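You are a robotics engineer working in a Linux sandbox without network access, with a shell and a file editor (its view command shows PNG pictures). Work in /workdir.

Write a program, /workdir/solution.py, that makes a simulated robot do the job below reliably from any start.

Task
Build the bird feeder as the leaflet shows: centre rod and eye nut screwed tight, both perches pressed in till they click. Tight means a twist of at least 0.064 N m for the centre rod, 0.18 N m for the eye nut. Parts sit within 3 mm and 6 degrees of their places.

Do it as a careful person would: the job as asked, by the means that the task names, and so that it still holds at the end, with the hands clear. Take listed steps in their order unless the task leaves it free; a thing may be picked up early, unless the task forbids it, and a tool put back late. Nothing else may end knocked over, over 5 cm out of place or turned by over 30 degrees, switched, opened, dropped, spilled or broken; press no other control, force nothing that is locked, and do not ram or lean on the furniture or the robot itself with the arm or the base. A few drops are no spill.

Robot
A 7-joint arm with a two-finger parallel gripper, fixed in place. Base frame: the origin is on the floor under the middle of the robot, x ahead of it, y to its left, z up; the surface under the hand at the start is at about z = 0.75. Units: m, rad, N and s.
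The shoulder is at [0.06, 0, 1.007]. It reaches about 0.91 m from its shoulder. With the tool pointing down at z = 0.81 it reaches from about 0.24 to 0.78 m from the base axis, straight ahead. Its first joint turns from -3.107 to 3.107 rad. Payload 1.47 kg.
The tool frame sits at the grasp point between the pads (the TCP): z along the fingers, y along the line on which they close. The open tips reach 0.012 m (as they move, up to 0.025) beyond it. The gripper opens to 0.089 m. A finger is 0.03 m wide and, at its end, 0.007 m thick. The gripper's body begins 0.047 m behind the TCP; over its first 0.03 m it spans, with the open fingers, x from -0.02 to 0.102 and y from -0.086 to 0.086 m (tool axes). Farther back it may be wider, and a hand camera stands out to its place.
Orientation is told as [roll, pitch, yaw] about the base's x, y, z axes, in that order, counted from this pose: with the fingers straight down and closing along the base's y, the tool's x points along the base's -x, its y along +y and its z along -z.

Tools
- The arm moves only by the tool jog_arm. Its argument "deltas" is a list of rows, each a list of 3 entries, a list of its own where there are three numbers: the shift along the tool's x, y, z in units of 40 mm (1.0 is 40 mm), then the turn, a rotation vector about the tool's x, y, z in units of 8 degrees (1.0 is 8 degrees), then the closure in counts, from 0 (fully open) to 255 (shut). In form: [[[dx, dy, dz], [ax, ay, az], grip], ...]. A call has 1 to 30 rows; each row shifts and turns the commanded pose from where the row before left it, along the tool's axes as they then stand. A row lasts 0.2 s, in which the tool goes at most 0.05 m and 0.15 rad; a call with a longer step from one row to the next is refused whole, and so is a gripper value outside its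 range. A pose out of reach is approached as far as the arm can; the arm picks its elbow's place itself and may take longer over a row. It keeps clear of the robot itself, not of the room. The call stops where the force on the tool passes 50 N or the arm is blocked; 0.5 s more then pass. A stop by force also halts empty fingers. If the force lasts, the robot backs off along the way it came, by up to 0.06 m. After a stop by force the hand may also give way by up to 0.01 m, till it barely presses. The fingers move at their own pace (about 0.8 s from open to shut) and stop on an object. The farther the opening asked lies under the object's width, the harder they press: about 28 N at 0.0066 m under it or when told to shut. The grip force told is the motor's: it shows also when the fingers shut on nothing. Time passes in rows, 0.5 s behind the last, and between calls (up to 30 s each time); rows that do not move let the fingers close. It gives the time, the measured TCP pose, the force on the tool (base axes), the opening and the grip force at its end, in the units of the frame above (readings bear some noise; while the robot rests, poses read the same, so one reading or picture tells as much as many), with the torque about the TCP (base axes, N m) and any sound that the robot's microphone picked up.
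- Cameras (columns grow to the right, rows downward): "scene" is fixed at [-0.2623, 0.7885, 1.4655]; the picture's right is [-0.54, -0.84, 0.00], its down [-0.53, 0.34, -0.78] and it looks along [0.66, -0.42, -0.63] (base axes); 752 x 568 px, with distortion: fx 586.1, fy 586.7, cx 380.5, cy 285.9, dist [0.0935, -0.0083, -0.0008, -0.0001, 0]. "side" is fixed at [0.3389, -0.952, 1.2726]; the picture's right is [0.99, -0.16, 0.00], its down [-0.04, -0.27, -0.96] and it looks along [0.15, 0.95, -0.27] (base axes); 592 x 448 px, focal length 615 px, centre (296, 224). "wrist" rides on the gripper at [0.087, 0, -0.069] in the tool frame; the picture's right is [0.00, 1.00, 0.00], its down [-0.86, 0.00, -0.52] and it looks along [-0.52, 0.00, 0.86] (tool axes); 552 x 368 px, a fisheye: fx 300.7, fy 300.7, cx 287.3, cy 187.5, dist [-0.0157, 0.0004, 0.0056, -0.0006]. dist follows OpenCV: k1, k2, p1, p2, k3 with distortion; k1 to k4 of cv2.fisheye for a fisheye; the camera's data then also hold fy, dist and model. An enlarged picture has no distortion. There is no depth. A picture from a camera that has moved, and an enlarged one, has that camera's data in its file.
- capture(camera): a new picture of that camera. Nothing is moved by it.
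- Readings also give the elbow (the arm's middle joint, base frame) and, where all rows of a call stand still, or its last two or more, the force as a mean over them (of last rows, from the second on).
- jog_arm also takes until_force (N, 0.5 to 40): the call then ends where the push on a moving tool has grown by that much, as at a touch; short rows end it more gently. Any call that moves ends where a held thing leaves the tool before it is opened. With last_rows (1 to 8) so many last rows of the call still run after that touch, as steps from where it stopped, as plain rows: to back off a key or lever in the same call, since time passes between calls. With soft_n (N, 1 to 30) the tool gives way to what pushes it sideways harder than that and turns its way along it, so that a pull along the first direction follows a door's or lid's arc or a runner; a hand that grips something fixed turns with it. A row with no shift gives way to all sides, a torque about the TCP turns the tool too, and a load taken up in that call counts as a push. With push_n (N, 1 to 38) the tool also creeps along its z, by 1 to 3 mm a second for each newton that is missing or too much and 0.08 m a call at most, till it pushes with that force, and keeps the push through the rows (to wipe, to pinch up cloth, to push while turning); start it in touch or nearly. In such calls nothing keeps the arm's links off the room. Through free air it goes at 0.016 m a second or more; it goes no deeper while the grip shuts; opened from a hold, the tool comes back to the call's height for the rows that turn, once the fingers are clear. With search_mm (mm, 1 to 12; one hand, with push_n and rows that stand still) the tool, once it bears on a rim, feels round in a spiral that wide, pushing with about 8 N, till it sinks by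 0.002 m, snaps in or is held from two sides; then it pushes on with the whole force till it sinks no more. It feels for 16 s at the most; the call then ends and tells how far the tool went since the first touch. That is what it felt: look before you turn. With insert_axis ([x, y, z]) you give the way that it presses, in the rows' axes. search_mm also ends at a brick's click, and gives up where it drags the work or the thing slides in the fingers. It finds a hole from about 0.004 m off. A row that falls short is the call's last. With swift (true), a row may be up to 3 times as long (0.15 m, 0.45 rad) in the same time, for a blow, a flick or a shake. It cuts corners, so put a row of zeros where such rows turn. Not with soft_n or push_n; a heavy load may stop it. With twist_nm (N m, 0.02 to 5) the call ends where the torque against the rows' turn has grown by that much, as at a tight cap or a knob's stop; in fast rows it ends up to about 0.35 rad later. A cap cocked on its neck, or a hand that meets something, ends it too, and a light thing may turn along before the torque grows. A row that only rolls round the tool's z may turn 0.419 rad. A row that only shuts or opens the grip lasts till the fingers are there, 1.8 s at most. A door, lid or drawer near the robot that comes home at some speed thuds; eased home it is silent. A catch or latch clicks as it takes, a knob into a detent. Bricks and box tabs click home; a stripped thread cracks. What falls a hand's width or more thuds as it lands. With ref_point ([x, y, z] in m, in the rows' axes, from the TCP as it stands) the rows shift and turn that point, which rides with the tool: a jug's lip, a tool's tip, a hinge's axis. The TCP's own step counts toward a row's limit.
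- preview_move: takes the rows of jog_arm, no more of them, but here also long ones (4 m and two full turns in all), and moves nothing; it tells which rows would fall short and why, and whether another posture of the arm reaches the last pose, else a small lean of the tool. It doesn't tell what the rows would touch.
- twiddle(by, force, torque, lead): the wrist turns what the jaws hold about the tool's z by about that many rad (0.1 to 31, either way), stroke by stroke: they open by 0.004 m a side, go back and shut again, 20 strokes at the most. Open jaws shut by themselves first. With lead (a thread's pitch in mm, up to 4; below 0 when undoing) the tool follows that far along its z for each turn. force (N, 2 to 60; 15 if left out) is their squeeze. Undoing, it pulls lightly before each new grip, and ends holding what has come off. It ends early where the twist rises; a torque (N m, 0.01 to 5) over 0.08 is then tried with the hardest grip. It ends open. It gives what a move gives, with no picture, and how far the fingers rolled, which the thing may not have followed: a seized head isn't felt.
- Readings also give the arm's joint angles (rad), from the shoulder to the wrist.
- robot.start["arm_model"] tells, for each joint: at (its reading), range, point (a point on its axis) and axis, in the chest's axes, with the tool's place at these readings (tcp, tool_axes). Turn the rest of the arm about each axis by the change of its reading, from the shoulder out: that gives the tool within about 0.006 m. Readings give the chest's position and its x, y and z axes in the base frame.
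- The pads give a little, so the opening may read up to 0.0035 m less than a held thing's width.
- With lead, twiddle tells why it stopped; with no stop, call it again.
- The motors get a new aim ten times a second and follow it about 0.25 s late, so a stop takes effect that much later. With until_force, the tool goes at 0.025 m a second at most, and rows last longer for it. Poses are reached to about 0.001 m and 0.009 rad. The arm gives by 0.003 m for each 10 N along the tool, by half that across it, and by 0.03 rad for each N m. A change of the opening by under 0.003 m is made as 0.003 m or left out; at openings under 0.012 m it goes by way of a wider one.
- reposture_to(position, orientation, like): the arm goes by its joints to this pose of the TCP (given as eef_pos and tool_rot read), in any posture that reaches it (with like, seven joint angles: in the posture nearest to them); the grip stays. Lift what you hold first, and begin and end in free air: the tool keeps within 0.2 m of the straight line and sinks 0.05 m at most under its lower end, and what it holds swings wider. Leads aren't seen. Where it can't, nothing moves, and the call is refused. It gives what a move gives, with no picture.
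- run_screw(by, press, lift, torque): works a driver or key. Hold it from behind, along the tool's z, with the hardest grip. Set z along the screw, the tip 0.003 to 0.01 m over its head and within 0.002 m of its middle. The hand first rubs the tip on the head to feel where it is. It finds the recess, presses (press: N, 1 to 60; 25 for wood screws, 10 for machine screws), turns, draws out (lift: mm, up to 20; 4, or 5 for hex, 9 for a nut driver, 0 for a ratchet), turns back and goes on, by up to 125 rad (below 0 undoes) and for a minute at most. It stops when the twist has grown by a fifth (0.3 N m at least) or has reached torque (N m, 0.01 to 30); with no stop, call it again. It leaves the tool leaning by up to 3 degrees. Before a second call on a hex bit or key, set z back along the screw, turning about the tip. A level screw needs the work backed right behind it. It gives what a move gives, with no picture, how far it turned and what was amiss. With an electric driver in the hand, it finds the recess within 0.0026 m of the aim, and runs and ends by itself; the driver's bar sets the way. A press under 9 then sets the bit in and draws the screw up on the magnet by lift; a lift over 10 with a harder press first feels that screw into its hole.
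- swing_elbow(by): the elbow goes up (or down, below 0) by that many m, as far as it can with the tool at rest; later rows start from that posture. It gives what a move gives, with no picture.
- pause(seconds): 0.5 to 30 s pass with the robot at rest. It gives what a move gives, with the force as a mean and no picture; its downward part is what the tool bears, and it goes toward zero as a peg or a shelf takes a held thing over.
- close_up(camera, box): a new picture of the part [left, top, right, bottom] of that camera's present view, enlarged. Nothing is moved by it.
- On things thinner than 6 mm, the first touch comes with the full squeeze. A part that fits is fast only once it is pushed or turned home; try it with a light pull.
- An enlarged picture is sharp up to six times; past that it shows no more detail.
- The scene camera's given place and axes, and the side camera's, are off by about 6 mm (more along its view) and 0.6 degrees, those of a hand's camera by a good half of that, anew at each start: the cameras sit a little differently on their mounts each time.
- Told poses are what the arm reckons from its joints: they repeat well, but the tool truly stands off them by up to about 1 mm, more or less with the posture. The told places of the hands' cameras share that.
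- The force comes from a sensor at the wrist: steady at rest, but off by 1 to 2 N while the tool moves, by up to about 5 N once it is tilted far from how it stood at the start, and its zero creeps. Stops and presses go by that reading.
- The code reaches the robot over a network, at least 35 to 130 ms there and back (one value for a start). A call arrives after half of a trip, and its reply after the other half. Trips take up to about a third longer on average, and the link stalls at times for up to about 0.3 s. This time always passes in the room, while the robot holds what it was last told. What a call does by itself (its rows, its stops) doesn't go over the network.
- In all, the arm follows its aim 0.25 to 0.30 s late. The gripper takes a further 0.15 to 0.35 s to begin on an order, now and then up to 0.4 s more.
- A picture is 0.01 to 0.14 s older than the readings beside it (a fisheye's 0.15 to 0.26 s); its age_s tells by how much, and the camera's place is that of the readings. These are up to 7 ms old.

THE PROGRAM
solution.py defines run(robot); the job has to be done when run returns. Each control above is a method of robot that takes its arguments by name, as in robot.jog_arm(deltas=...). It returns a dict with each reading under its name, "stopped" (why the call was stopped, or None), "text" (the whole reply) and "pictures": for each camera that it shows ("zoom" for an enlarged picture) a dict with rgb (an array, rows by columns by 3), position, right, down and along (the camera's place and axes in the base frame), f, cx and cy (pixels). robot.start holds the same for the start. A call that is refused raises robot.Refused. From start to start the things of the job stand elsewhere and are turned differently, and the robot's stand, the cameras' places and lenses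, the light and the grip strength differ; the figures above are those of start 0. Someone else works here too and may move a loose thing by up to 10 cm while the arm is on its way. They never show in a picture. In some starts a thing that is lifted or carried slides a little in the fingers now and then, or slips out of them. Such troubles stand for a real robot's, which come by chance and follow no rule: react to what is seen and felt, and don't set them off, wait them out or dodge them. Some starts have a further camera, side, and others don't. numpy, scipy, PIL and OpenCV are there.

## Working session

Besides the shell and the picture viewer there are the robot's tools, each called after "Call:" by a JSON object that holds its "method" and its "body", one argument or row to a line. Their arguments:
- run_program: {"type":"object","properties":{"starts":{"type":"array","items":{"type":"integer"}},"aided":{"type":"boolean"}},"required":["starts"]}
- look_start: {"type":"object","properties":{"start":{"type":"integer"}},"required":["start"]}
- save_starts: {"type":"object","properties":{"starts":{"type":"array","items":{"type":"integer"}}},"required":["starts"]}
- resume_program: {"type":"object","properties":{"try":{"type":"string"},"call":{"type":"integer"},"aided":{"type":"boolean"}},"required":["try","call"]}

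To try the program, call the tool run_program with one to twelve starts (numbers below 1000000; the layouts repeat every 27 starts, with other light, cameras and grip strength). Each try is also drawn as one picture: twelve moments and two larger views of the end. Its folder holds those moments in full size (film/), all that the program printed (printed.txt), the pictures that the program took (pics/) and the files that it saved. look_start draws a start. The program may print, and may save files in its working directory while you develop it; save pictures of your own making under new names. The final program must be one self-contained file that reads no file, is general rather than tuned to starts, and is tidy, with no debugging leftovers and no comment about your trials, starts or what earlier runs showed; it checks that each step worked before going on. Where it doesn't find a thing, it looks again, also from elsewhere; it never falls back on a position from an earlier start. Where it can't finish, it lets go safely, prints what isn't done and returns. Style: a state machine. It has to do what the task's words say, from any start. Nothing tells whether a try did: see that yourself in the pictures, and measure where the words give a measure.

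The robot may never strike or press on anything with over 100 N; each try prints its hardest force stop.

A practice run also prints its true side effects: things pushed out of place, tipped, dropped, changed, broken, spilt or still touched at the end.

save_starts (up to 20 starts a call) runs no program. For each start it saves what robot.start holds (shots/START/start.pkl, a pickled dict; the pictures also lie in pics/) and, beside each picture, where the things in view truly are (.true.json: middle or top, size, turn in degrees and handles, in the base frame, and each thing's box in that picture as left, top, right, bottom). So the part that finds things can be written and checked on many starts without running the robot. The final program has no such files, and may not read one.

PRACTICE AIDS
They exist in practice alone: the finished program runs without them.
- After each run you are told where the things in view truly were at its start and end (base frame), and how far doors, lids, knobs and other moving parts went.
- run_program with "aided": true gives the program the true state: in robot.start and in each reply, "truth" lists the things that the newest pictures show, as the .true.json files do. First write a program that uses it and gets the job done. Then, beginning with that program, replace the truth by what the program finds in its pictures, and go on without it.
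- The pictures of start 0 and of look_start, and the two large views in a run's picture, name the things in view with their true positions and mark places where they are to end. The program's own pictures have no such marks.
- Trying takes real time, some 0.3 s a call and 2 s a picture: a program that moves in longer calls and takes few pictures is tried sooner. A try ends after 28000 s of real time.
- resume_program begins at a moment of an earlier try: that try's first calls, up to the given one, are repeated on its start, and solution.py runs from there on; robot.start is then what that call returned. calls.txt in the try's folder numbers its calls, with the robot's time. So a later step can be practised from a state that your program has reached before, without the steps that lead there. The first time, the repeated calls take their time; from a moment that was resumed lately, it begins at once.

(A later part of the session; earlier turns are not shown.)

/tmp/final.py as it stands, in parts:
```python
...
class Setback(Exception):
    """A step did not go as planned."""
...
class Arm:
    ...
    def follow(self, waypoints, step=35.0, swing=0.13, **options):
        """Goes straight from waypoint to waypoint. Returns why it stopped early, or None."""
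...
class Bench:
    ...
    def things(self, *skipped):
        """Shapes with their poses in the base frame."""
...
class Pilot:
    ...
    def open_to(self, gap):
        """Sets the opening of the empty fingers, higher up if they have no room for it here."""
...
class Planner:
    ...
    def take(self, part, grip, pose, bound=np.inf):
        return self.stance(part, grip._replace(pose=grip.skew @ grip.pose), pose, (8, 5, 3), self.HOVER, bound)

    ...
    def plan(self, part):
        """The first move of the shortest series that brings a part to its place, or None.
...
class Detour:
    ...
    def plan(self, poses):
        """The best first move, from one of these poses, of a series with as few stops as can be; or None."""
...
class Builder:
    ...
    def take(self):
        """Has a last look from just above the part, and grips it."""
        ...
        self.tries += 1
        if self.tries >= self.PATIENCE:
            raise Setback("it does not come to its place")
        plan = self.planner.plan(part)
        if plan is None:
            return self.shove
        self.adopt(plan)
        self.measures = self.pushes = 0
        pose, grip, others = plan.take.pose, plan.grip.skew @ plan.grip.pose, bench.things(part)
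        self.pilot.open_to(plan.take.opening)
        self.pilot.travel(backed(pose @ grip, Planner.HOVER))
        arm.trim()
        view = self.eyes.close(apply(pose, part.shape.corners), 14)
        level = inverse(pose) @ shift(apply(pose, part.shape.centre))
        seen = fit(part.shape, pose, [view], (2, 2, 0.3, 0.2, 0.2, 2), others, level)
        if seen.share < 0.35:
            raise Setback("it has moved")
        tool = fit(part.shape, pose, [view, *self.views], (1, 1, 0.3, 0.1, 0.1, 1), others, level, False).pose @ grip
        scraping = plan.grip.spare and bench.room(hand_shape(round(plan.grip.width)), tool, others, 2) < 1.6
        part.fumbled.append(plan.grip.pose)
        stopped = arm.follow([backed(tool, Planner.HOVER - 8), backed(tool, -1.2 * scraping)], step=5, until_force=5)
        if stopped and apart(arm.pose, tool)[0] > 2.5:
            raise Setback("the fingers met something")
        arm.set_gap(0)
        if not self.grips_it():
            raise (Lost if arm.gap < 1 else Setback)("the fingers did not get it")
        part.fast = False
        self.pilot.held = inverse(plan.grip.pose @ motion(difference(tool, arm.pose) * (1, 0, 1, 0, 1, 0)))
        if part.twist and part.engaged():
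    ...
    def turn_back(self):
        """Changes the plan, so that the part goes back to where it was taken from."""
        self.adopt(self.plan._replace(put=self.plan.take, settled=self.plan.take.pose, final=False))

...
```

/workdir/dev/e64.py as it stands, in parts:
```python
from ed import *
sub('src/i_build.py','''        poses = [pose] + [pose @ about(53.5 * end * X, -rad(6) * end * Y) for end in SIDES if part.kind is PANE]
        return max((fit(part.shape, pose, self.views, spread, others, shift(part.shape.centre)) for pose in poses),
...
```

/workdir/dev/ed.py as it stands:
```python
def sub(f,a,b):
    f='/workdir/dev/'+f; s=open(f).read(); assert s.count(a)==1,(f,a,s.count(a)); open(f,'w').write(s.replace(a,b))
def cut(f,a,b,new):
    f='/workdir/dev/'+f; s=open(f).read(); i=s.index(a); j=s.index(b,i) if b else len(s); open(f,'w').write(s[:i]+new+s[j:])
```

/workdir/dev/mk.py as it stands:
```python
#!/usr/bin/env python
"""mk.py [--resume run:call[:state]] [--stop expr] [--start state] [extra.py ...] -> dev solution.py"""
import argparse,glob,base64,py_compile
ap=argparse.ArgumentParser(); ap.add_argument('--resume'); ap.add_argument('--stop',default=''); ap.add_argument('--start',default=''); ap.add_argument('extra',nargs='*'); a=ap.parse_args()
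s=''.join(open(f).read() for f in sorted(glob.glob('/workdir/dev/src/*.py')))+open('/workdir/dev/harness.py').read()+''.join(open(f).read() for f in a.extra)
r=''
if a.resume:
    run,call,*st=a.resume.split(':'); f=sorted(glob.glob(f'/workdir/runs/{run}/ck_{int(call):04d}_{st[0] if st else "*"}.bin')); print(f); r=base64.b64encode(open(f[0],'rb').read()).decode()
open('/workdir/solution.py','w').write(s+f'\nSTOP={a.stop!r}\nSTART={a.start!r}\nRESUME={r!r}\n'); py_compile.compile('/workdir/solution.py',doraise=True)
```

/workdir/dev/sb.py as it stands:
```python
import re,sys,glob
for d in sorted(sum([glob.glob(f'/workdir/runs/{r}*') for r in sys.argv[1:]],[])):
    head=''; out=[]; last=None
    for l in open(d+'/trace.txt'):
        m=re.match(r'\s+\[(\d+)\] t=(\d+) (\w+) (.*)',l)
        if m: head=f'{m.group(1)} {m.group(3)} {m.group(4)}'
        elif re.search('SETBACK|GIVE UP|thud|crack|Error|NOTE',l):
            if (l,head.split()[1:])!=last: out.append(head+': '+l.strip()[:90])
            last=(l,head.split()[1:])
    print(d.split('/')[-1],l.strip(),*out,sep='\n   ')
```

```bash
cd /workdir/dev; cat > e1.py <<'E'
from ed import *
sub('src/i_build.py','''        pose, grip, others = plan.take.pose, plan.grip.skew @ plan.grip.pose, bench.things(part)
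        self.pilot.open_to(plan.take.opening)
''','''        pose, grip, others = plan.take.pose, plan.grip.skew @ plan.grip.pose, bench.things(part)
        part.fumbled.append(plan.grip.pose)
        self.pilot.open_to(plan.take.opening)
''')
sub('src/i_build.py','''        if seen.share < 0.35:
            raise Setback("it has moved")
''','''        if seen.share < 0.35:
            part.fumbled.pop()
            raise Setback("it has moved")
''')
sub('src/i_build.py','''        part.fumbled.append(plan.grip.pose)
        stopped = arm.follow(''','''        stopped = arm.follow(''')
sub('src/i_build.py','''        """Changes the plan, so that the part goes back to where it was taken from."""
''','''        """Changes the plan, so that the part goes back to where it was taken from, and counts the grip as failed."""
        self.part.fumbled.append(self.plan.grip.pose)
''')
E
python3 e1.py; ./strip.py /tmp/final.py; ./mk.py
```

```text
leftover 491         likeness = max(np.trace(place[:3, :3].T @ pose[:3, :3] @ twin[:3, :3]) for twin in self.twins)
undefined set()
2697 lines
```

Call:
{"method": "run_program", "body": {
  "starts": [5405,5406,5407,5408,5409,5410,5411,5412]
}}

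```text
start 5405: the program ran to its end; ended at 1630 s after 984 calls; force stops 0; side effects: none; picture: runs/042_start5405/film.png
truly, at the start (base frame, m): seed wedge middle [0.018, 0.652, 0.78], turned 169.0 degrees; gable wall middle [0.088, 0.619, 0.82], turned -45.0 degrees; clear pane middle [0.182, 0.656, 0.796], turned -45.0 degrees; trough board middle [0.449, 0.081, 0.78], turned -45.0 degrees; seed cup middle [0.292, 0.245, 0.778], turned 28.0 degrees; gable wall middle [0.145, 0.562, 0.82], turned 135.0 degrees; clear pane middle [0.211, 0.684, 0.796], turned -45.0 degrees; trough board middle [0.477, 0.11, 0.78], turned -45.0 degrees; seed cup middle [0.359, 0.166, 0.778], turned 118.0 degrees; feeder roof middle [0.64, 0.223, 0.79], turned -131.0 degrees; centre rod middle [0.134, 0.438, 0.835], turned -45.0 degrees; perch middle [0.52, 0.138, 0.775], turned -45.0 degrees; perch middle [0.545, 0.163, 0.775], turned -45.0 degrees; eye nut middle [0.162, 0.467, 0.769], turned 176.0 degrees; feeder floor middle [0.332, 0.389, 0.778], turned -45.0 degrees; feeder project board middle [0.329, 0.385, 0.764], turned -45.0 degrees
truly, at the end (base frame, m): seed wedge middle [0.333, 0.389, 0.786], turned -45.0 degrees; gable wall middle [0.294, 0.429, 0.822], turned -45.0 degrees; clear pane middle [0.357, 0.414, 0.824], turned -45.0 degrees; trough board middle [0.292, 0.347, 0.782], turned 135.0 degrees; seed cup middle [0.267, 0.455, 0.784], turned 148.0 degrees; gable wall middle [0.373, 0.349, 0.822], turned 135.0 degrees; clear pane middle [0.309, 0.366, 0.824], turned -45.0 degrees; trough board middle [0.375, 0.431, 0.782], turned 135.0 degrees; seed cup middle [0.4, 0.323, 0.784], turned -67.0 degrees; feeder roof middle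 [0.333, 0.39, 0.872], turned 135.0 degrees; centre rod middle [0.333, 0.389, 0.842], turned -45.0 degrees; perch middle [0.274, 0.33, 0.793], turned -45.0 degrees; perch middle [0.393, 0.448, 0.793], turned -45.0 degrees; eye nut middle [0.333, 0.389, 0.925], turned 73.0 degrees; feeder floor middle [0.333, 0.389, 0.778], turned -45.0 degrees; feeder project board middle [0.329, 0.385, 0.764], turned -45.0 degrees
Centre rod: tight at 0.12 N m.
Second trough board: it slipped out of the fingers.
First seed cup: the fingers did not get it.
First perch: it has clicked.
Second perch: it has clicked.
Eye nut: tight at 0.30 N m.
The bird feeder is built.

start 5406: the program ran to its end; ended at 1970 s after 1216 calls; force stops 0; side effects: none; picture: runs/042_start5406/film.png
truly, at the start (base frame, m): seed wedge middle [0.011, 0.601, 0.78], turned -2.0 degrees; gable wall middle [0.124, 0.654, 0.82], turned -45.0 degrees; clear pane middle [0.218, 0.692, 0.796], turned -45.0 degrees; trough board middle [0.484, 0.117, 0.78], turned -45.0 degrees; seed cup middle [0.35, 0.251, 0.778], turned 132.0 degrees; gable wall middle [0.18, 0.597, 0.82], turned 135.0 degrees; clear pane middle [0.246, 0.72, 0.796], turned -45.0 degrees; trough board middle [0.513, 0.145, 0.78], turned -45.0 degrees; seed cup middle [0.553, 0.33, 0.778], turned 31.0 degrees; feeder roof middle [0.694, 0.287, 0.79], turned 65.0 degrees; centre rod middle [0.17, 0.474, 0.835], turned -45.0 degrees; perch middle [0.555, 0.173, 0.775], turned -45.0 degrees; perch middle [0.581, 0.199, 0.775], turned -45.0 degrees; eye nut middle [0.285, 0.262, 0.764], turned 93.0 degrees; feeder floor middle [0.368, 0.424, 0.778], turned -45.0 degrees; feeder project board middle [0.364, 0.421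, 0.764], turned -45.0 degrees
truly, at the end (base frame, m): seed wedge middle [0.367, 0.423, 0.786], turned 135.0 degrees; gable wall middle [0.327, 0.463, 0.822], turned -45.0 degrees; clear pane middle [0.392, 0.447, 0.824], turned 135.0 degrees; trough board middle [0.326, 0.382, 0.782], turned 135.0 degrees; seed cup middle [0.434, 0.357, 0.784], turned 71.0 degrees; gable wall middle [0.407, 0.384, 0.822], turned 135.0 degrees; clear pane middle [0.342, 0.4, 0.824], turned -45.0 degrees; trough board middle [0.409, 0.465, 0.782], turned 135.0 degrees; seed cup middle [0.301, 0.49, 0.784], turned -94.0 degrees; feeder roof middle [0.366, 0.424, 0.872], turned 135.0 degrees; centre rod middle [0.367, 0.424, 0.842], turned -45.0 degrees; perch middle [0.308, 0.364, 0.793], turned -45.0 degrees; perch middle [0.426, 0.483, 0.793], turned -45.0 degrees; eye nut middle [0.367, 0.423, 0.925], turned -90.0 degrees; feeder floor middle [0.367, 0.424, 0.778], turned -45.0 degrees; feeder project board middle [0.364, 0.421, 0.764], turned -45.0 degrees
Centre rod: tight at 0.17 N m.
First pane: it slipped out of the fingers.
Second pane: the walls lean apart.
Second pane: the walls lean apart.
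Second pane: the walls lean apart.
Second pane: the walls lean apart.
First perch: it has clicked.
Second perch: it has clicked.
Eye nut: tight at 0.25 N m.
The bird feeder is built.

start 5407: the program ran to its end; ended at 1331 s after 850 calls; force stops 0; side effects: none; picture: runs/042_start5407/film.png
truly, at the start (base frame, m): seed wedge middle [0.28, 0.4, 0.78], turned 68.0 degrees; gable wall middle [0.194, 0.513, 0.82], turned -45.0 degrees; clear pane middle [0.289, 0.55, 0.796], turned -45.0 degrees; trough board middle [0.555, -0.025, 0.78], turned -45.0 degrees; seed cup middle [0.61, 0.313, 0.778], turned 93.0 degrees; gable wall middle [0.251, 0.456, 0.82], turned 135.0 degrees; clear pane middle [0.317, 0.578, 0.796], turned -45.0 degrees; trough board middle [0.583, 0.004, 0.78], turned -45.0 degrees; seed cup middle [0.527, 0.388, 0.778], turned 60.0 degrees; feeder roof middle [0.691, 0.153, 0.79], turned -45.0 degrees; centre rod middle [0.24, 0.332, 0.835], turned -45.0 degrees; perch middle [0.626, 0.032, 0.775], turned -45.0 degrees; perch middle [0.651, 0.057, 0.775], turned -45.0 degrees; eye nut middle [0.201, 0.303, 0.769], turned 28.0 degrees; feeder floor middle [0.438, 0.283, 0.778], turned -45.0 degrees; feeder project board middle [0.435, 0.279, 0.764], turned -45.0 degrees
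truly, at the end (base frame, m): seed wedge middle [0.439, 0.283, 0.786], turned 134.0 degrees; gable wall middle [0.4, 0.323, 0.822], turned -46.0 degrees; trough board middle [0.396, 0.241, 0.782], turned 134.0 degrees; seed cup middle [0.504, 0.215, 0.784], turned 43.0 degrees; gable wall middle [0.478, 0.242, 0.822], turned 134.0 degrees; clear pane middle [0.414, 0.259, 0.824], turned -46.0 degrees; trough board middle [0.481, 0.324, 0.782], turned 134.0 degrees; seed cup middle [0.373, 0.35, 0.784], turned 153.0 degrees; feeder roof middle [0.439, 0.282, 0.872], turned -46.0 degrees; centre rod middle [0.439, 0.283, 0.842], turned -76.0 degrees; perch middle [0.379, 0.224, 0.793], turned -46.0 degrees; perch middle [0.499, 0.341, 0.793], turned -46.0 degrees; eye nut middle [0.439, 0.283, 0.925], turned 175.0 degrees; feeder floor middle [0.439, 0.283, 0.778], turned -46.0 degrees; feeder project board middle [0.435, 0.279, 0.764], turned -45.0 degrees
Centre rod: tight at 0.17 N m.
First perch: it has clicked.
Second perch: it has clicked.
Eye nut: tight at 0.34 N m.
The bird feeder is built.

start 5408: the program ran to its end; ended at 1648 s after 1078 calls; force stops 0; side effects: none; picture: runs/042_start5408/film.png
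truly, at the start (base frame, m): seed wedge middle [0.209, 0.361, 0.78], turned 143.0 degrees; gable wall middle [0.23, 0.548, 0.82], turned -45.0 degrees; clear pane middle [0.324, 0.585, 0.796], turned -45.0 degrees; trough board middle [0.59, 0.011, 0.78], turned -45.0 degrees; seed cup middle [0.458, 0.127, 0.778], turned 57.0 degrees; gable wall middle [0.286, 0.491, 0.82], turned 135.0 degrees; clear pane middle [0.352, 0.614, 0.796], turned -45.0 degrees; trough board middle [0.619, 0.039, 0.78], turned -45.0 degrees; seed cup middle [0.585, 0.426, 0.778], turned -20.0 degrees; feeder roof middle [0.726, 0.189, 0.79], turned -45.0 degrees; centre rod middle [0.276, 0.368, 0.835], turned -45.0 degrees; perch middle [0.661, 0.067, 0.775], turned -45.0 degrees; perch middle [0.687, 0.093, 0.775], turned -45.0 degrees; eye nut middle [0.411, 0.507, 0.769], turned 19.0 degrees
truly, at the end (base frame, m): seed wedge middle [0.473, 0.318, 0.786], turned 135.0 degrees; gable wall middle [0.433, 0.358, 0.822], turned -45.0 degrees; clear pane middle [0.496, 0.343, 0.824], turned 135.0 degrees; trough board middle [0.431, 0.276, 0.782], turned -45.0 degrees; seed cup middle [0.407, 0.385, 0.784], turned -57.0 degrees; gable wall middle [0.513, 0.278, 0.822], turned 135.0 degrees; clear pane middle [0.449, 0.295, 0.824], turned 135.0 degrees; trough board middle [0.514, 0.36, 0.782], turned -45.0 degrees; seed cup middle [0.539, 0.252, 0.784], turned -121.0 degrees; feeder roof middle [0.473, 0.318, 0.872], turned -45.0 degrees; centre rod middle [0.473, 0.318, 0.842], turned -45.0 degrees; perch middle [0.413, 0.259, 0.793], turned -45.0 degrees; perch middle [0.532, 0.377, 0.793], turned -45.0 degrees; eye nut middle [0.473, 0.318, 0.925], turned -104.0 degrees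; feeder floor middle [0.473, 0.318, 0.778], turned -45.0 degrees; feeder project board middle [0.47, 0.315, 0.764], turned -45.0 degrees
Centre rod: tight at 0.13 N m.
First perch: it has clicked.
Second perch: it has clicked.
Eye nut: it slipped out of the fingers.
Eye nut: it slipped out of the fingers.
Eye nut: tight at 0.30 N m.
The bird feeder is built.

start 5409: the program ran to its end; ended at 1507 s after 980 calls; force stops 0; side effects: none; picture: runs/042_start5409/film.png
truly, at the start (base frame, m): seed wedge middle [0.182, 0.395, 0.78], turned -60.0 degrees; gable wall middle [0.088, 0.689, 0.82], turned -45.0 degrees; clear pane middle [0.182, 0.727, 0.796], turned -45.0 degrees; trough board middle [0.449, 0.152, 0.78], turned -45.0 degrees; seed cup middle [0.221, 0.283, 0.766], turned -40.0 degrees; gable wall middle [0.145, 0.633, 0.82], turned 135.0 degrees; clear pane middle [0.211, 0.755, 0.796], turned -45.0 degrees; trough board middle [0.477, 0.18, 0.78], turned -45.0 degrees; seed cup middle [0.513, 0.403, 0.778], turned 56.0 degrees; feeder roof middle [0.672, 0.344, 0.784], turned -55.0 degrees; centre rod middle [0.134, 0.509, 0.835], turned -45.0 degrees; perch middle [0.52, 0.209, 0.775], turned -45.0 degrees; perch middle [0.545, 0.234, 0.775], turned -45.0 degrees; eye nut middle [0.081, 0.503, 0.769], turned -62.0 degrees
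truly, at the end (base frame, m): seed wedge middle [0.331, 0.459, 0.786], turned 135.0 degrees; gable wall middle [0.292, 0.499, 0.822], turned -45.0 degrees; clear pane middle [0.356, 0.483, 0.824], turned -45.0 degrees; trough board middle [0.29, 0.417, 0.782], turned 135.0 degrees; seed cup middle [0.266, 0.525, 0.784], turned -6.0 degrees; gable wall middle [0.372, 0.419, 0.822], turned 135.0 degrees; clear pane middle [0.308, 0.435, 0.824], turned -45.0 degrees; trough board middle [0.374, 0.501, 0.782], turned -45.0 degrees; seed cup middle [0.398, 0.393, 0.784], turned -150.0 degrees; feeder roof middle [0.332, 0.459, 0.872], turned -45.0 degrees; centre rod middle [0.332, 0.459, 0.842], turned -30.0 degrees; perch middle [0.272, 0.4, 0.793], turned -45.0 degrees; perch middle [0.391, 0.518, 0.793], turned -45.0 degrees; eye nut middle [0.332, 0.459, 0.925], turned 72.0 degrees; feeder floor middle [0.332, 0.459, 0.778], turned -45.0 degrees; feeder project board middle [0.329, 0.456, 0.764], turned -45.0 degrees
Centre rod: tight at 0.11 N m.
First perch: it has clicked.
Second perch: it has clicked.
Eye nut: it slipped out of the fingers.
Eye nut: tight at 0.28 N m.
The bird feeder is built.

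start 5410: the program ran to its end; ended at 1339 s after 880 calls; force stops 0; side effects: none; picture: runs/042_start5410/film.png
truly, at the start (base frame, m): seed wedge middle [0.282, 0.22, 0.78], turned -102.0 degrees; gable wall middle [0.159, 0.548, 0.82], turned -45.0 degrees; clear pane middle [0.253, 0.585, 0.796], turned -45.0 degrees; trough board middle [0.52, 0.011, 0.78], turned -45.0 degrees; seed cup middle [0.577, 0.334, 0.778], turned 99.0 degrees; gable wall middle [0.216, 0.491, 0.82], turned 135.0 degrees; clear pane middle [0.281, 0.614, 0.796], turned -45.0 degrees; trough board middle [0.548, 0.039, 0.78], turned -45.0 degrees; seed cup middle [0.394, 0.104, 0.778], turned 4.0 degrees; feeder roof middle [0.655, 0.189, 0.79], turned -45.0 degrees; centre rod middle [0.205, 0.368, 0.835], turned -45.0 degrees; perch middle [0.59, 0.067, 0.775], turned -45.0 degrees; perch middle [0.616, 0.093, 0.775], turned -45.0 degrees; eye nut middle [0.232, 0.425, 0.769], turned 28.0 degrees; feeder floor middle [0.403, 0.318, 0.778], turned -45.0 degrees; feeder project board middle [0.4, 0.315, 0.764], turned -45.0 degrees
truly, at the end (base frame, m): seed wedge middle [0.404, 0.319, 0.786], turned -45.0 degrees; gable wall middle [0.364, 0.359, 0.822], turned -45.0 degrees; clear pane middle [0.427, 0.344, 0.824], turned -45.0 degrees; trough board middle [0.361, 0.277, 0.782], turned -45.0 degrees; seed cup middle [0.47, 0.252, 0.784], turned 165.0 degrees; gable wall middle [0.443, 0.279, 0.822], turned 135.0 degrees; clear pane middle [0.379, 0.296, 0.824], turned -45.0 degrees; trough board middle [0.445, 0.36, 0.782], turned -45.0 degrees; seed cup middle [0.338, 0.386, 0.784], turned 79.0 degrees; feeder roof middle [0.404,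 0.319, 0.872], turned -45.0 degrees; centre rod middle [0.403, 0.319, 0.842], turned -46.0 degrees; perch middle [0.344, 0.26, 0.793], turned -45.0 degrees; perch middle [0.463, 0.378, 0.793], turned -45.0 degrees; eye nut middle [0.403, 0.319, 0.925], turned 143.0 degrees; feeder floor middle [0.403, 0.319, 0.778], turned -45.0 degrees; feeder project board middle [0.4, 0.315, 0.764], turned -45.0 degrees
Centre rod: tight at 0.16 N m.
First perch: it has clicked.
Second perch: it has clicked.
Eye nut: tight at 0.41 N m.
The bird feeder is built.

start 5411: the program ran to its end; ended at 2506 s after 1507 calls; force stops 1, the hardest at 50 N; side effects: none; picture: runs/042_start5411/film.png
truly, at the start (base frame, m): seed wedge middle [0.069, 0.426, 0.78], turned 96.0 degrees; gable wall middle [0.159, 0.548, 0.82], turned -45.0 degrees; clear pane middle [0.253, 0.585, 0.796], turned -45.0 degrees; trough board middle [0.52, 0.011, 0.78], turned -45.0 degrees; seed cup middle [0.432, 0.003, 0.766], turned -42.0 degrees; gable wall middle [0.216, 0.491, 0.82], turned 135.0 degrees; clear pane middle [0.281, 0.614, 0.796], turned -45.0 degrees; trough board middle [0.548, 0.039, 0.78], turned -45.0 degrees; seed cup middle [0.602, -0.046, 0.778], turned 155.0 degrees; feeder roof middle [0.725, 0.159, 0.786], turned -43.0 degrees; centre rod middle [0.205, 0.368, 0.835], turned -45.0 degrees; perch middle [0.59, 0.067, 0.775], turned -45.0 degrees; perch middle [0.616, 0.093, 0.775], turned -45.0 degrees; eye nut middle [0.258, 0.45, 0.769], turned 60.0 degrees; feeder floor middle [0.403, 0.318, 0.778], turned -45.0 degrees; feeder project board middle [0.4, 0.315, 0.764], turned -45.0 degrees
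truly, at the end (base frame, m): seed wedge middle [0.402, 0.318, 0.786], turned 135.0 degrees; gable wall middle [0.363, 0.359, 0.822], turned -45.0 degrees; clear pane middle [0.427, 0.342, 0.824], turned 135.0 degrees; trough board middle [0.36, 0.277, 0.782], turned -45.0 degrees; seed cup middle [0.469, 0.252, 0.784], turned 127.0 degrees; gable wall middle [0.442, 0.278, 0.822], turned 135.0 degrees; clear pane middle [0.378, 0.295, 0.824], turned -45.0 degrees; trough board middle [0.444, 0.36, 0.782], turned -45.0 degrees; seed cup middle [0.336, 0.385, 0.784], turned -27.0 degrees; feeder roof middle [0.403, 0.318, 0.872], turned -45.0 degrees; centre rod middle [0.402, 0.318, 0.842], turned -39.0 degrees; perch middle [0.342, 0.259, 0.793], turned -45.0 degrees; perch middle [0.462, 0.377, 0.793], turned -45.0 degrees; eye nut middle [0.402, 0.318, 0.925], turned 171.0 degrees; feeder floor middle [0.402, 0.318, 0.778], turned -45.0 degrees; feeder project board middle [0.399, 0.315, 0.764], turned -45.0 degrees
Centre rod: tight at 0.16 N m.
First pane: the walls lean apart.
First trough board: it slipped out of the fingers.
First trough board: it slipped out of the fingers.
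First trough board: it does not find the slot.
First trough board: it does not find the slot.
First trough board: it does not find the slot.
First trough board: it does not find the slot.
First trough board: it does not find the slot.
First trough board: it does not find the slot.
First trough board: it is not where it was.
First seed cup: it slipped out of the fingers.
First perch: it has clicked.
Second perch: it has clicked.
Eye nut: tight at 0.35 N m.
The bird feeder is built.

start 5412: the program ran to its end; ended at 1473 s after 885 calls; force stops 0; side effects: none; picture: runs/042_start5412/film.png
truly, at the start (base frame, m): seed wedge middle [0.322, 0.261, 0.78], turned 61.0 degrees; gable wall middle [0.45, 0.275, 0.82], turned -90.0 degrees; clear pane middle [0.543, 0.235, 0.796], turned -90.0 degrees; trough board middle [0.325, -0.36, 0.78], turned -90.0 degrees; seed cup middle [0.365, -0.222, 0.778], turned -143.0 degrees; gable wall middle [0.45, 0.195, 0.82], turned 90.0 degrees; clear pane middle [0.583, 0.235, 0.796], turned -90.0 degrees; trough board middle [0.365, -0.36, 0.78], turned -90.0 degrees; seed cup middle [0.321, 0.001, 0.778], turned -1.0 degrees; feeder roof middle [0.593, -0.376, 0.784], turned -101.0 degrees; centre rod middle [0.355, 0.115, 0.835], turned -90.0 degrees; perch middle [0.415, -0.37, 0.775], turned -90.0 degrees; perch middle [0.451, -0.37, 0.775], turned -90.0 degrees; eye nut middle [0.592, -0.166, 0.769], turned 10.0 degrees; feeder floor middle [0.46, -0.06, 0.778], turned -90.0 degrees; feeder project board middle [0.455, -0.06, 0.764], turned -90.0 degrees
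truly, at the end (base frame, m): seed wedge middle [0.461, -0.061, 0.786], turned 90.0 degrees; gable wall middle [0.461, -0.005, 0.822], turned -90.0 degrees; clear pane middle [0.495, -0.06, 0.824], turned -90.0 degrees; trough board middle [0.402, -0.061, 0.782], turned -90.0 degrees; seed cup middle [0.461, 0.033, 0.784], turned -128.0 degrees; gable wall middle [0.461, -0.117, 0.822], turned 90.0 degrees; clear pane middle [0.427, -0.06, 0.824], turned -90.0 degrees; trough board middle [0.52, -0.061, 0.782], turned 90.0 degrees; seed cup middle [0.461, -0.155, 0.784], turned 0.0 degrees; feeder roof middle [0.461, -0.06, 0.872], turned 90.0 degrees; centre rod middle [0.461, -0.061, 0.842], turned 45.0 degrees; perch middle [0.377, -0.061, 0.793], turned -90.0 degrees; perch middle [0.545, -0.061, 0.793], turned -90.0 degrees; eye nut middle [0.461, -0.061, 0.925], turned 42.0 degrees; feeder floor middle [0.461, -0.061, 0.778], turned -90.0 degrees; feeder project board middle [0.455, -0.06, 0.764], turned -90.0 degrees
Centre rod: tight at 0.14 N m.
Seed wedge: it has moved.
Seed wedge: it has moved.
First perch: it has clicked.
Second perch: it has clicked.
Eye nut: tight at 0.26 N m.
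The bird feeder is built.
```

```bash
cd /workdir/dev; python3 sb.py 042 | cut -c1-150; grep -n "walls\|check " ../runs/042_start5407/trace.txt | sed -n 8,24p | cut -c1-140; grep inspect ../runs/042_start5407/trace.txt | cut -c1-100
```

```text
042_start5405
   end 1629.90
   264 measure second gable wall: NOTE mended True [-55.72  -1.29   6.01]
   275 measure second gable wall: NOTE mended True [-55.92  -1.27   6.19]
   456 lift second trough board: NOTE put back
   497 lift second trough board: SETBACK it slipped out of the fingers
   523 lift second trough board: NOTE put back
   599 take first seed cup: SETBACK the fingers did not get it
042_start5406
   end 1969.60
   292 carry first pane: heard: thud
   292 carry first pane: SETBACK it slipped out of the fingers
   435 check_walls second pane: SETBACK the walls lean apart
   599 right_wall second pane: NOTE righted [ 1.29 -0.84 -0.36  0.03 -0.2   0.15] [0.  0.  0.3] None
   613 right_wall second pane: NOTE righted [-1.37 -0.41  0.51 -0.14 -0.1   0.13] [ 0.4 -0.6  0.5] None
   627 check_walls second pane: SETBACK the walls lean apart
   709 measure first trough board: NOTE mended True [-0.53 59.56 10.99]
   725 measure first trough board: NOTE mended True [ 0.06 58.48 10.91]
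   781 measure second trough board: NOTE mended False [-340. -125.   -0.]
042_start5407
   end 1330.50
042_start5408
   end 1647.90
   309 measure first pane: NOTE mended True [-0.14 34.14 31.87]
   371 measure second pane: NOTE mended True [  0.5  -34.1   31.71]
   404 right_wall second pane: NOTE righted [-1.25  0.52  0.18  0.01  0.14  0.16] [-0.3  0.9  0.6] None
   704 measure roof: NOTE mended True [-0.   0.  82.3]
   820 carry eye nut: SETBACK it slipped out of the fingers
042_start5409
   end 1507.40
   769 carry eye nut: heard: thud
   769 carry eye nut: SETBACK it slipped out of the fingers
042_start5410
   end 1338.80
   793 tighten eye nut: NOTE not tight yet 0.00 [(12, 11), (12, 9), (8, 12), (16, 13), (20, 16), (20, 21), (17, 17
042_start5411
   end 2505.30
   312 check_walls first pane: SETBACK the walls lean apart
   424 carry first trough board: heard: thud
   424 carry first trough board: SETBACK it slipped out of the fingers
   467 set_down first trough board: SETBACK it slipped out of the fingers
   542 set_down first trough board: SETBACK it does not find the slot
   581 measure first trough board: NOTE mended False [286.   -92.84  65.96]
   591 set_down first trough board: SETBACK it does not find the slot
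   629 measure first trough board: NOTE mended False [286.   -92.84  65.96]
   639 set_down first trough board: SETBACK it does not find the slot
   757 measure first trough board: NOTE mended False [286.   -92.84  65.96]
   767 set_down first trough board: SETBACK it does not find the slot
   805 measure first trough board: NOTE mended False [286.   -92.84  65.96]
   815 set_down first trough board: SETBACK it does not find the slot
   902 locate first trough board: SETBACK it is not where it was
   1061 carry first seed cup: SETBACK it slipped out of the fingers
042_start5412
   end 1472.30
   158 take seed wedge: SETBACK it has moved
   167 locate seed wedge: SETBACK it has moved
   450 lift second trough board: NOTE put back
111:    check 3 0.85 681.81 [ 0.38 -0.05  0.59  0.1   0.02  0.52] 
129:    [308] t=516 check first pane
131:    check 3 0.95 220.00 [-0.   -0.06 -0.26  0.12 -0.38 -0.39] 
132:    [314] t=520 check_walls first pane
133:    walls [0.3, -0.1]
151:    [355] t=575 check second pane
153:    check 3 0.94 289.00 [-0.    0.61  0.35  0.26  0.06  0.08] 
154:    [362] t=586 check_walls second pane
155:    walls [0.7, -0.1]
176:    [398] t=648 check first trough board
178:    check 3 0.81 165.00 [-0.59 -0.4  -1.06 -0.   -0.36  0.34] 
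199:    [441] t=707 check second trough board
201:    check 3 0.89 321.00 [ 0.8   0.46 -0.9  -0.03  0.11  0.01] 
223:    [482] t=760 check first seed cup
225:    check 3 0.81 304.78 [ 0.28 -0.4   0.99 -0.06  0.11 -0.34] 
248:    [527] t=816 check second seed cup
250:    check 3 0.95 185.00 [-0.32  0.33  1.4  -0.07 -0.12 -0.12] 
    [843] t=1316 inspect eye nut
    inspect centre rod 0.00 0.00
    inspect seed wedge 0.00 0.00
    inspect first gable wall 0.00 0.00
    inspect second gable wall 0.00 0.00
    inspect first pane 0.00 0.00
    inspect second pane 0.00 0.00
    inspect first trough board 0.00 0.00
    inspect second trough board 0.94 187.79
    inspect first seed cup 0.82 48.56
    inspect second seed cup 0.83 46.89
    inspect first perch 0.81 8.14
    inspect second perch 0.69 169.54
    inspect roof 0.90 584.95
    inspect eye nut 0.85 80.80
```

```bash
cd /workdir/dev; grep -n "50 N\|passes\|force on the tool" ../runs/042_start5411/replies.txt | cut -c1-500 | head; awk '/first pane/{f=1} /first trough/{f=0} f' ../runs/042_start5406/trace.txt | grep -v "floor 0\|carry\|line_up\|hover\|gap \|lift\|choose\|release" | cut -c1-150 | head -130
```

```text
24:24 jog_arm {'until_force': 2} 29 clock: 40.3 | eef_pos: [0.4325, 0.2177, 0.8048] | tool_rot: [0.005, -0.003, 0.786] | wrist_force: [0.1, -0.4, -0.4] | moment: [0.05, 0.01, 0.0] | finger_gap: 0.0 | grip_force: 22.4 | joint angles: [0.609, 0.152, -0.082, 2.382, 0.033, 0.606, 2.859] | elbow: [0.1408, 0.0519, 1.289] | joints allow a turn about the tool's z of: [0.175, -6.283] | chest position: [-0.0001, -0.0002, 1.0069] | chest axes: [[1.0, 0.0, 0.0], [0.0, 1.0, 0.0], [0.0, 0.0, 1.0]] | stopped i
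79:79 jog_arm {'until_force': 5} 7 clock: 139.5 | eef_pos: [0.4034, 0.3201, 0.8808] | tool_rot: [-0.002, 0.004, -0.787] | wrist_force: [-0.3, -0.2, -0.3] | moment: [0.0, -0.02, 0.01] | finger_gap: 0.012 | grip_force: 27.8 | joint angles: [1.004, 0.112, -0.26, 2.175, 0.042, 0.862, -1.637] | elbow: [0.1159, 0.063, 1.293] | joints allow a turn about the tool's z of: [4.712, -1.396] | chest position: [-0.0001, -0.0002, 1.0069] | chest axes: [[1.0, 0.0, 0.0], [0.0, 1.0, 0.0], [0.0, 0.0, 1.0]] | stopp
304:304 jog_arm {'until_force': 5} 15 clock: 496.4 | eef_pos: [0.4065, 0.363, 0.8598] | tool_rot: [0.009, -0.002, -0.789] | wrist_force: [0.1, -0.1, 0.2] | moment: [-0.22, -0.01, 0.01] | finger_gap: 0.0029 | grip_force: 24.6 | joint angles: [0.483, 0.248, 0.34, 2.077, -0.115, 0.826, -1.461] | elbow: [0.158, 0.071, 1.2793] | joints allow a turn about the tool's z of: [4.712, -2.094] | chest position: [-0.0001, -0.0002, 1.0069] | chest axes: [[1.0, 0.0, 0.0], [0.0, 1.0, 0.0001], [0.0, -0.0001, 1.0
469:469 jog_arm {'until_force': 2.5} 24 clock: 743.2 | eef_pos: [0.5236, 0.027, 0.8875] | tool_rot: [-0.187, -0.742, 0.913] | wrist_force: [0.5, 0.4, -1.4] | moment: [0.1, -0.11, -0.03] | finger_gap: 0.0279 | grip_force: 28.4 | joint angles: [0.002, -0.087, -0.019, 2.543, 1.482, 0.435, 0.956] | elbow: [0.087, -0.0008, 1.3031] | joints allow a turn about the tool's z of: [2.094, -4.014] | chest position: [-0.0001, -0.0002, 1.0069] | chest axes: [[1.0, 0.0, 0.0], [0.0, 1.0, 0.0], [0.0, 0.0, 1.0]] 
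471:471 jog_arm {'until_force': 2.5} 19 clock: 747.0 | eef_pos: [0.5236, 0.0274, 0.8876] | tool_rot: [-0.187, -0.742, 0.913] | wrist_force: [1.5, 0.9, -1.7] | moment: [0.07, -0.08, -0.02] | finger_gap: 0.0279 | grip_force: 27.8 | joint angles: [0.003, -0.087, -0.019, 2.545, 1.487, 0.433, 0.955] | elbow: [0.0871, -0.0011, 1.303] | joints allow a turn about the tool's z of: [2.094, -4.014] | chest position: [-0.0001, -0.0002, 1.0069] | chest axes: [[1.0, 0.0, 0.0], [0.0, 1.0, 0.0], [0.0, 0.0, 1.0]
473:473 jog_arm {'until_force': 2.5} 19 clock: 750.7 | eef_pos: [0.5224, 0.0262, 0.8875] | tool_rot: [-0.187, -0.742, 0.913] | wrist_force: [1.2, 0.6, -2.0] | moment: [0.11, -0.1, 0.0] | finger_gap: 0.0279 | grip_force: 27.3 | joint angles: [0.002, -0.091, -0.021, 2.548, 1.484, 0.436, 0.955] | elbow: [0.086, -0.0009, 1.3039] | joints allow a turn about the tool's z of: [2.094, -4.014] | chest position: [-0.0001, -0.0002, 1.0069] | chest axes: [[1.0, 0.0, 0.0], [0.0, 1.0, 0.0], [0.0, 0.0, 1.0]] |
475:475 jog_arm {'until_force': 2.5} 20 clock: 754.5 | eef_pos: [0.5239, 0.0275, 0.8876] | tool_rot: [-0.187, -0.742, 0.911] | wrist_force: [1.1, 1.1, -1.6] | moment: [0.03, -0.08, -0.05] | finger_gap: 0.0279 | grip_force: 28.1 | joint angles: [0.003, -0.087, -0.019, 2.543, 1.487, 0.433, 0.955] | elbow: [0.0869, -0.0009, 1.3029] | joints allow a turn about the tool's z of: [2.094, -4.014] | chest position: [-0.0001, -0.0002, 1.0069] | chest axes: [[1.0, 0.0, 0.0], [0.0, 1.0, 0.0], [0.0, 0.0, 1.0
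477:477 jog_arm {'until_force': 2.5} 20 clock: 758.3 | eef_pos: [0.5217, 0.0253, 0.8876] | tool_rot: [-0.187, -0.742, 0.913] | wrist_force: [0.7, 1.0, -1.5] | moment: [0.06, -0.11, -0.06] | finger_gap: 0.0279 | grip_force: 27.8 | joint angles: [0.0, -0.094, -0.023, 2.55, 1.482, 0.438, 0.955] | elbow: [0.0851, -0.0011, 1.304] | joints allow a turn about the tool's z of: [2.094, -4.014] | chest position: [-0.0001, -0.0002, 1.0069] | chest axes: [[1.0, 0.0, 0.0], [0.0, 1.0, 0.0], [0.0, 0.0, 1.0]] |
479:479 jog_arm {'until_force': 2.5} 20 clock: 762.1 | eef_pos: [0.5231, 0.0277, 0.8873] | tool_rot: [-0.187, -0.742, 0.911] | wrist_force: [0.8, 0.6, -1.5] | moment: [0.11, -0.11, -0.02] | finger_gap: 0.0276 | grip_force: 28.0 | joint angles: [0.003, -0.089, -0.019, 2.545, 1.487, 0.433, 0.955] | elbow: [0.0859, -0.0011, 1.3041] | joints allow a turn about the tool's z of: [2.094, -4.014] | chest position: [-0.0001, -0.0002, 1.0069] | chest axes: [[1.0, 0.0, 0.0], [0.0, 1.0, 0.0], [0.0, 0.0, 1.0
482:482 jog_arm {'until_force': 2.5} 21 clock: 766.9 | eef_pos: [0.5214, 0.0258, 0.8877] | tool_rot: [-0.196, -0.735, 0.918] | wrist_force: [0.8, 0.7, -1.5] | moment: [0.08, -0.11, -0.03] | finger_gap: 0.0279 | grip_force: 27.9 | joint angles: [0.003, -0.096, -0.019, 2.552, 1.48, 0.428, 0.956] | elbow: [0.084, -0.001, 1.304] | joints allow a turn about the tool's z of: [2.094, -4.014] | chest position: [-0.0001, -0.0002, 1.0069] | chest axes: [[1.0, 0.0, 0.0], [0.0, 1.0, 0.0], [0.0, 0.0, 1.0]] |
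    [268] t=469 locate first pane
    seen at 0.85 0.87 [ 0.08  0.98  0.05  0.94 -0.01  0.02]
    moved [ 0.06  1.1   0.8  -0.    0.    0.02] 
    [278] t=486 take first pane
    plan 0.83 True False 3 [28  0 40] [ 0.  0. -1.] 0.00 [ 0. -0.  1.] [ 0. -0.  1.]
    in hand 0.71 0.71 285.28 [-0.04  0.01 -0.27] [ 0.   -0.    0.   -0.   -0.01 -0.  ] 
    heard: thud
    SETBACK it slipped out of the fingers
    [293] t=510 recover first pane
    [295] t=513 search first pane
    find first pane [280.8  632.54 773.14] 1267.92 1.13 0.93
    [306] t=535 locate first pane
    close [(984, 0.98, 0.83), (983, 0.98, 0.84), (365, 0.49, 0.56)]
    moved [ 0.14 -0.44 -0.52 -0.05 -0.06  0.42] 
    [315] t=554 take first pane
    plan 18.18 False True 60 [ 0.   1.1 30. ] [0.5  0.87 0.  ] 0.00 [-0.16 -0.99  0.03] [-0.99  0.1   0.  ]
    in hand 0.77 0.77 319.57 [ 0.    0.01 -0.59 -0.28 -0.43 -0.49 -0.43 -0.47] [-0.   -0.    0.    0.    0.29 -0.  ] 
    in hand 0.82 0.82 329.51 [ 0.   -0.18 -0.31 -0.21 -0.49 -0.41 -0.37 -0.42] [-0.    0.    0.    0.    0.35 -0.  ] 
    [336] t=595 set_down first pane
    poke 1.25 [ 0.25  0.02  3.12 -0.15  3.58  0.34] [-0.1  0.   0.6] 60.00 stopped in row 18: t
    righted -0.55 [ 0.95 -0.01 -0.63  0.15 -0.15 -0.18] [ 0.1 -0.2  0.4] 60.00 stopped in row 6: th
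    [341] t=606 locate first pane
    seen at 0.60 0.85 [-0.22 -0.21  0.26  0.14  0.35  2.84]
    moved [ 0.15 -0.27 -0.03  0.24  0.3   2.85] 
    [349] t=619 take first pane
    plan 5.31 True False 3 [14  0 40] [-0.59  0.   -0.81] 0.00 [ 0.95 -0.3  -0.  ] [ 0. -0.  1.]
    in hand 0.90 0.90 191.65 [-0.   -0.11 -0.16] [ 0.   -0.   -0.   -0.    0.54 -0.  ] 
    in hand 0.87 0.87 268.27 [-0.   -0.32 -0.34] [ 0.   -0.   -0.   -0.    0.26 -0.  ] 
    [370] t=652 slide_in first pane
    down 0.01 [-0.37  0.74  0.01  0.18  0.16  0.15] [-0.2  0.2  0.9] 2.70 stopped in row 15: t
    [382] t=669 check first pane
    check 3 0.96 185.00 [ 0.   -0.08  0.41  0.14  0.13  0.37] 
    [388] t=676 check_walls first pane
    walls [-0.0, 0.1]
    [388] t=676 locate second pane
    seen at 0.87 0.87 [ 0.2   0.91  0.05  0.89 -0.07 -0.03]
    moved [-0.19  1.28  0.65  0.01 -0.    0.07] 
    [395] t=688 take second pane
    plan 1.38 True False 3 [22  0 40] [-0.41  0.   -0.91] 0.00 [ 0. -0.  1.] [ 0. -0.  1.]
    in hand 0.85 0.85 305.20 [ 0.01 -0.   -0.35] [-0.   -0.    0.   -0.   -0.05 -0.  ] 
    in hand 0.91 0.91 277.41 [-0.   -0.28 -0.31] [-0.   -0.   -0.   -0.    0.09 -0.  ] 
    [417] t=713 slide_in second pane
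    down 2.70 [ 0.27 -0.15  2.7  -0.13  0.02 -0.  ] [0.  0.4 0.9] 2.70 stopped in row 15: t
    [429] t=729 check second pane
    check 3 0.95 247.00 [ 0.   -0.3  -0.59  0.13 -2.02  0.16] 
    [435] t=734 check_walls second pane
    walls [6.8, 1.2]
    seen at 0.86 0.98 [ 0.95  0.19 -0.13  0.22 -1.87  0.32]
    SETBACK the walls lean apart
    [443] t=749 recover second pane
    [445] t=753 locate second pane
    seen at 0.87 0.98 [ 0.95 -0.05 -0.73  0.08 -1.88  0.31]
    moved [ 0.99 -0.76 -1.4   0.14 -1.89  0.25] 
    [451] t=762 take second pane
    plan 0.92 True False 3 [28  0 40] [ 0.  0. -1.] 0.00 [-0.03 -0.    1.  ] [ 0. -0.  1.]
    in hand 0.88 0.91 164.60 [ 0.08  0.05 -0.43] [-2.06 -0.   -1.21 -0.    0.12 -0.  ] 
    in hand 0.85 0.85 249.62 [-0.   -0.31 -0.37] [-0.    0.   -0.   -0.   -0.04 -0.  ] 
    [471] t=786 slide_in second pane
    down -0.80 [-0.18  0.87 -0.79  0.19  0.47 -0.32] [ 0.  -0.9  2.1] 2.70 
    [483] t=803 check second pane
    check 3 0.95 250.00 [ 0.    0.92 -0.55  0.24  1.41 -0.24] 
    [491] t=819 check_walls second pane
    walls [3.2, 4.5]
    seen at 0.93 0.99 [ 0.55 -0.   -0.16  0.03 -1.14  0.21]
    SETBACK the walls lean apart
    [498] t=832 recover second pane
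    [500] t=835 locate second pane
    seen at 0.90 0.98 [-0.84  0.08 -0.42  0.16  1.55 -0.27]
    moved [-0.82  0.51 -0.73  0.25  1.56 -0.1 ] 
    [506] t=844 take second pane
    plan 0.88 True False 3 [28  0 40] [ 0.  0. -1.] 0.00 [-0.03  0.    1.  ] [ 0. -0.  1.]
    in hand 0.89 0.89 128.80 [-0.   -0.   -0.49] [-0.    0.   -0.    0.    0.06 -0.  ] 
    in hand 0.86 0.86 248.62 [ 0.    0.   -0.35] [-0.    0.   -0.   -0.   -0.14 -0.  ] 
    [525] t=866 slide_in second pane
    down 3.77 [ 0.24 -0.41  3.77 -0.08  0.14 -0.3 ] [ 0.4 -0.6  0.9] 2.70 stopped in row 15: t
    [537] t=883 check second pane
    check 3 0.89 249.00 [-0.   -0.59  0.31  0.37 -0.74  0.03] 
    [545] t=898 check_walls second pane
    walls [0.7, 6.4]
    seen at 0.97 0.99 [ 0.22  0.08 -0.09  0.13 -0.6   0.16]
    SETBACK the walls lean apart
    [551] t=911 recover second pane
    [553] t=914 locate second pane
    seen at 0.97 0.98 [ 0.22  0.07 -0.17  0.15 -0.55  0.17]
    moved [ 0.29 -0.74 -0.96  0.25 -0.56  0.1 ] 
    [559] t=923 take second pane
    plan 0.87 True False 3 [28  0 40] [ 0.  0. -1.] 0.00 [-0.01 -0.    1.  ] [ 0. -0.  1.]
    in hand 0.89 0.89 181.59 [-0.   -0.05 -0.54] [-0.   -0.   -0.    0.   -0.15 -0.  ] 
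    in hand 0.86 0.86 248.62 [-0.   -0.29 -0.34] [-0.    0.   -0.   -0.   -0.13 -0.  ] 
    [579] t=948 slide_in second pane
    down -1.05 [-0.19  0.86 -1.05  0.14  0.3  -0.4 ] [ 0.5 -1.   1.6] 2.70 
    [591] t=965 check second pane
    check 3 0.93 246.00 [-0.    1.23 -0.62 -0.19  0.63 -0.31] 
    [599] t=981 check_walls second pane
    walls [1.7, 2.0]
    [599] t=981 right_wall second pane
    NOTE righted [ 1.29 -0.84 -0.36  0.03 -0.2   0.15] [0.  0.  0.3] None
    [606] t=999 check second pane
    check 3 0.93 251.00 [-0.    0.52  0.11  0.11  0.64 -0.13] 
    [613] t=1008 check_walls second pane
    walls [3.0, 0.4]
    [613] t=1008 right_wall second pane
    NOTE righted [-1.37 -0.41  0.51 -0.14 -0.1   0.13] [ 0.4 -0.6  0.5] None
    [620] t=1032 check second pane
    check 3 0.89 250.00 [ 0.    0.44  0.53  0.01  1.19 -0.14] 
    [627] t=1046 check_walls second pane
    walls [0.4, 4.3]
    seen at 0.98 0.99 [ 0.18 -0.02 -0.02 -0.01 -0.42  0.12]
    SETBACK the walls lean apart
    [633] t=1058 recover second pane
    [635] t=1061 locate second pane
    seen at 0.92 0.99 [-0.81 -0.13 -0.54 -0.04  1.39 -0.24]
    moved [-0.73 -0.08 -1.26 -0.08  1.39 -0.06] 
    [641] t=1070 take second pane
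    plan 0.86 True False 3 [28  0 40] [ 0.  0. -1.] 0.00 [-0.02 -0.    1.  ] [ 0. -0.  1.]
    in hand 0.89 0.89 129.80 [ 0.    0.   -0.47] [-0.    0.   -0.   -0.    0.07 -0.  ] 
    in hand 0.90 0.90 246.62 [-0.   -0.32 -0.38] [-0.    0.   -0.    0.   -0.02 -0.  ] 
    [660] t=1092 slide_in second pane
    down -0.97 [ 0.07  0.75 -0.96  0.19  0.36 -0.07] [ 0.9 -0.6  2. ] 2.70 
    [672] t=1109 check second pane
    check 3 0.92 249.00 [0.   0.46 0.59 0.12 0.26 0.16] 
    [680] t=1124 check_walls second pane
    walls [0.3, 0.5]
    inspect first pane 0.00 0.00
    inspect second pane 0.00 0.00
```

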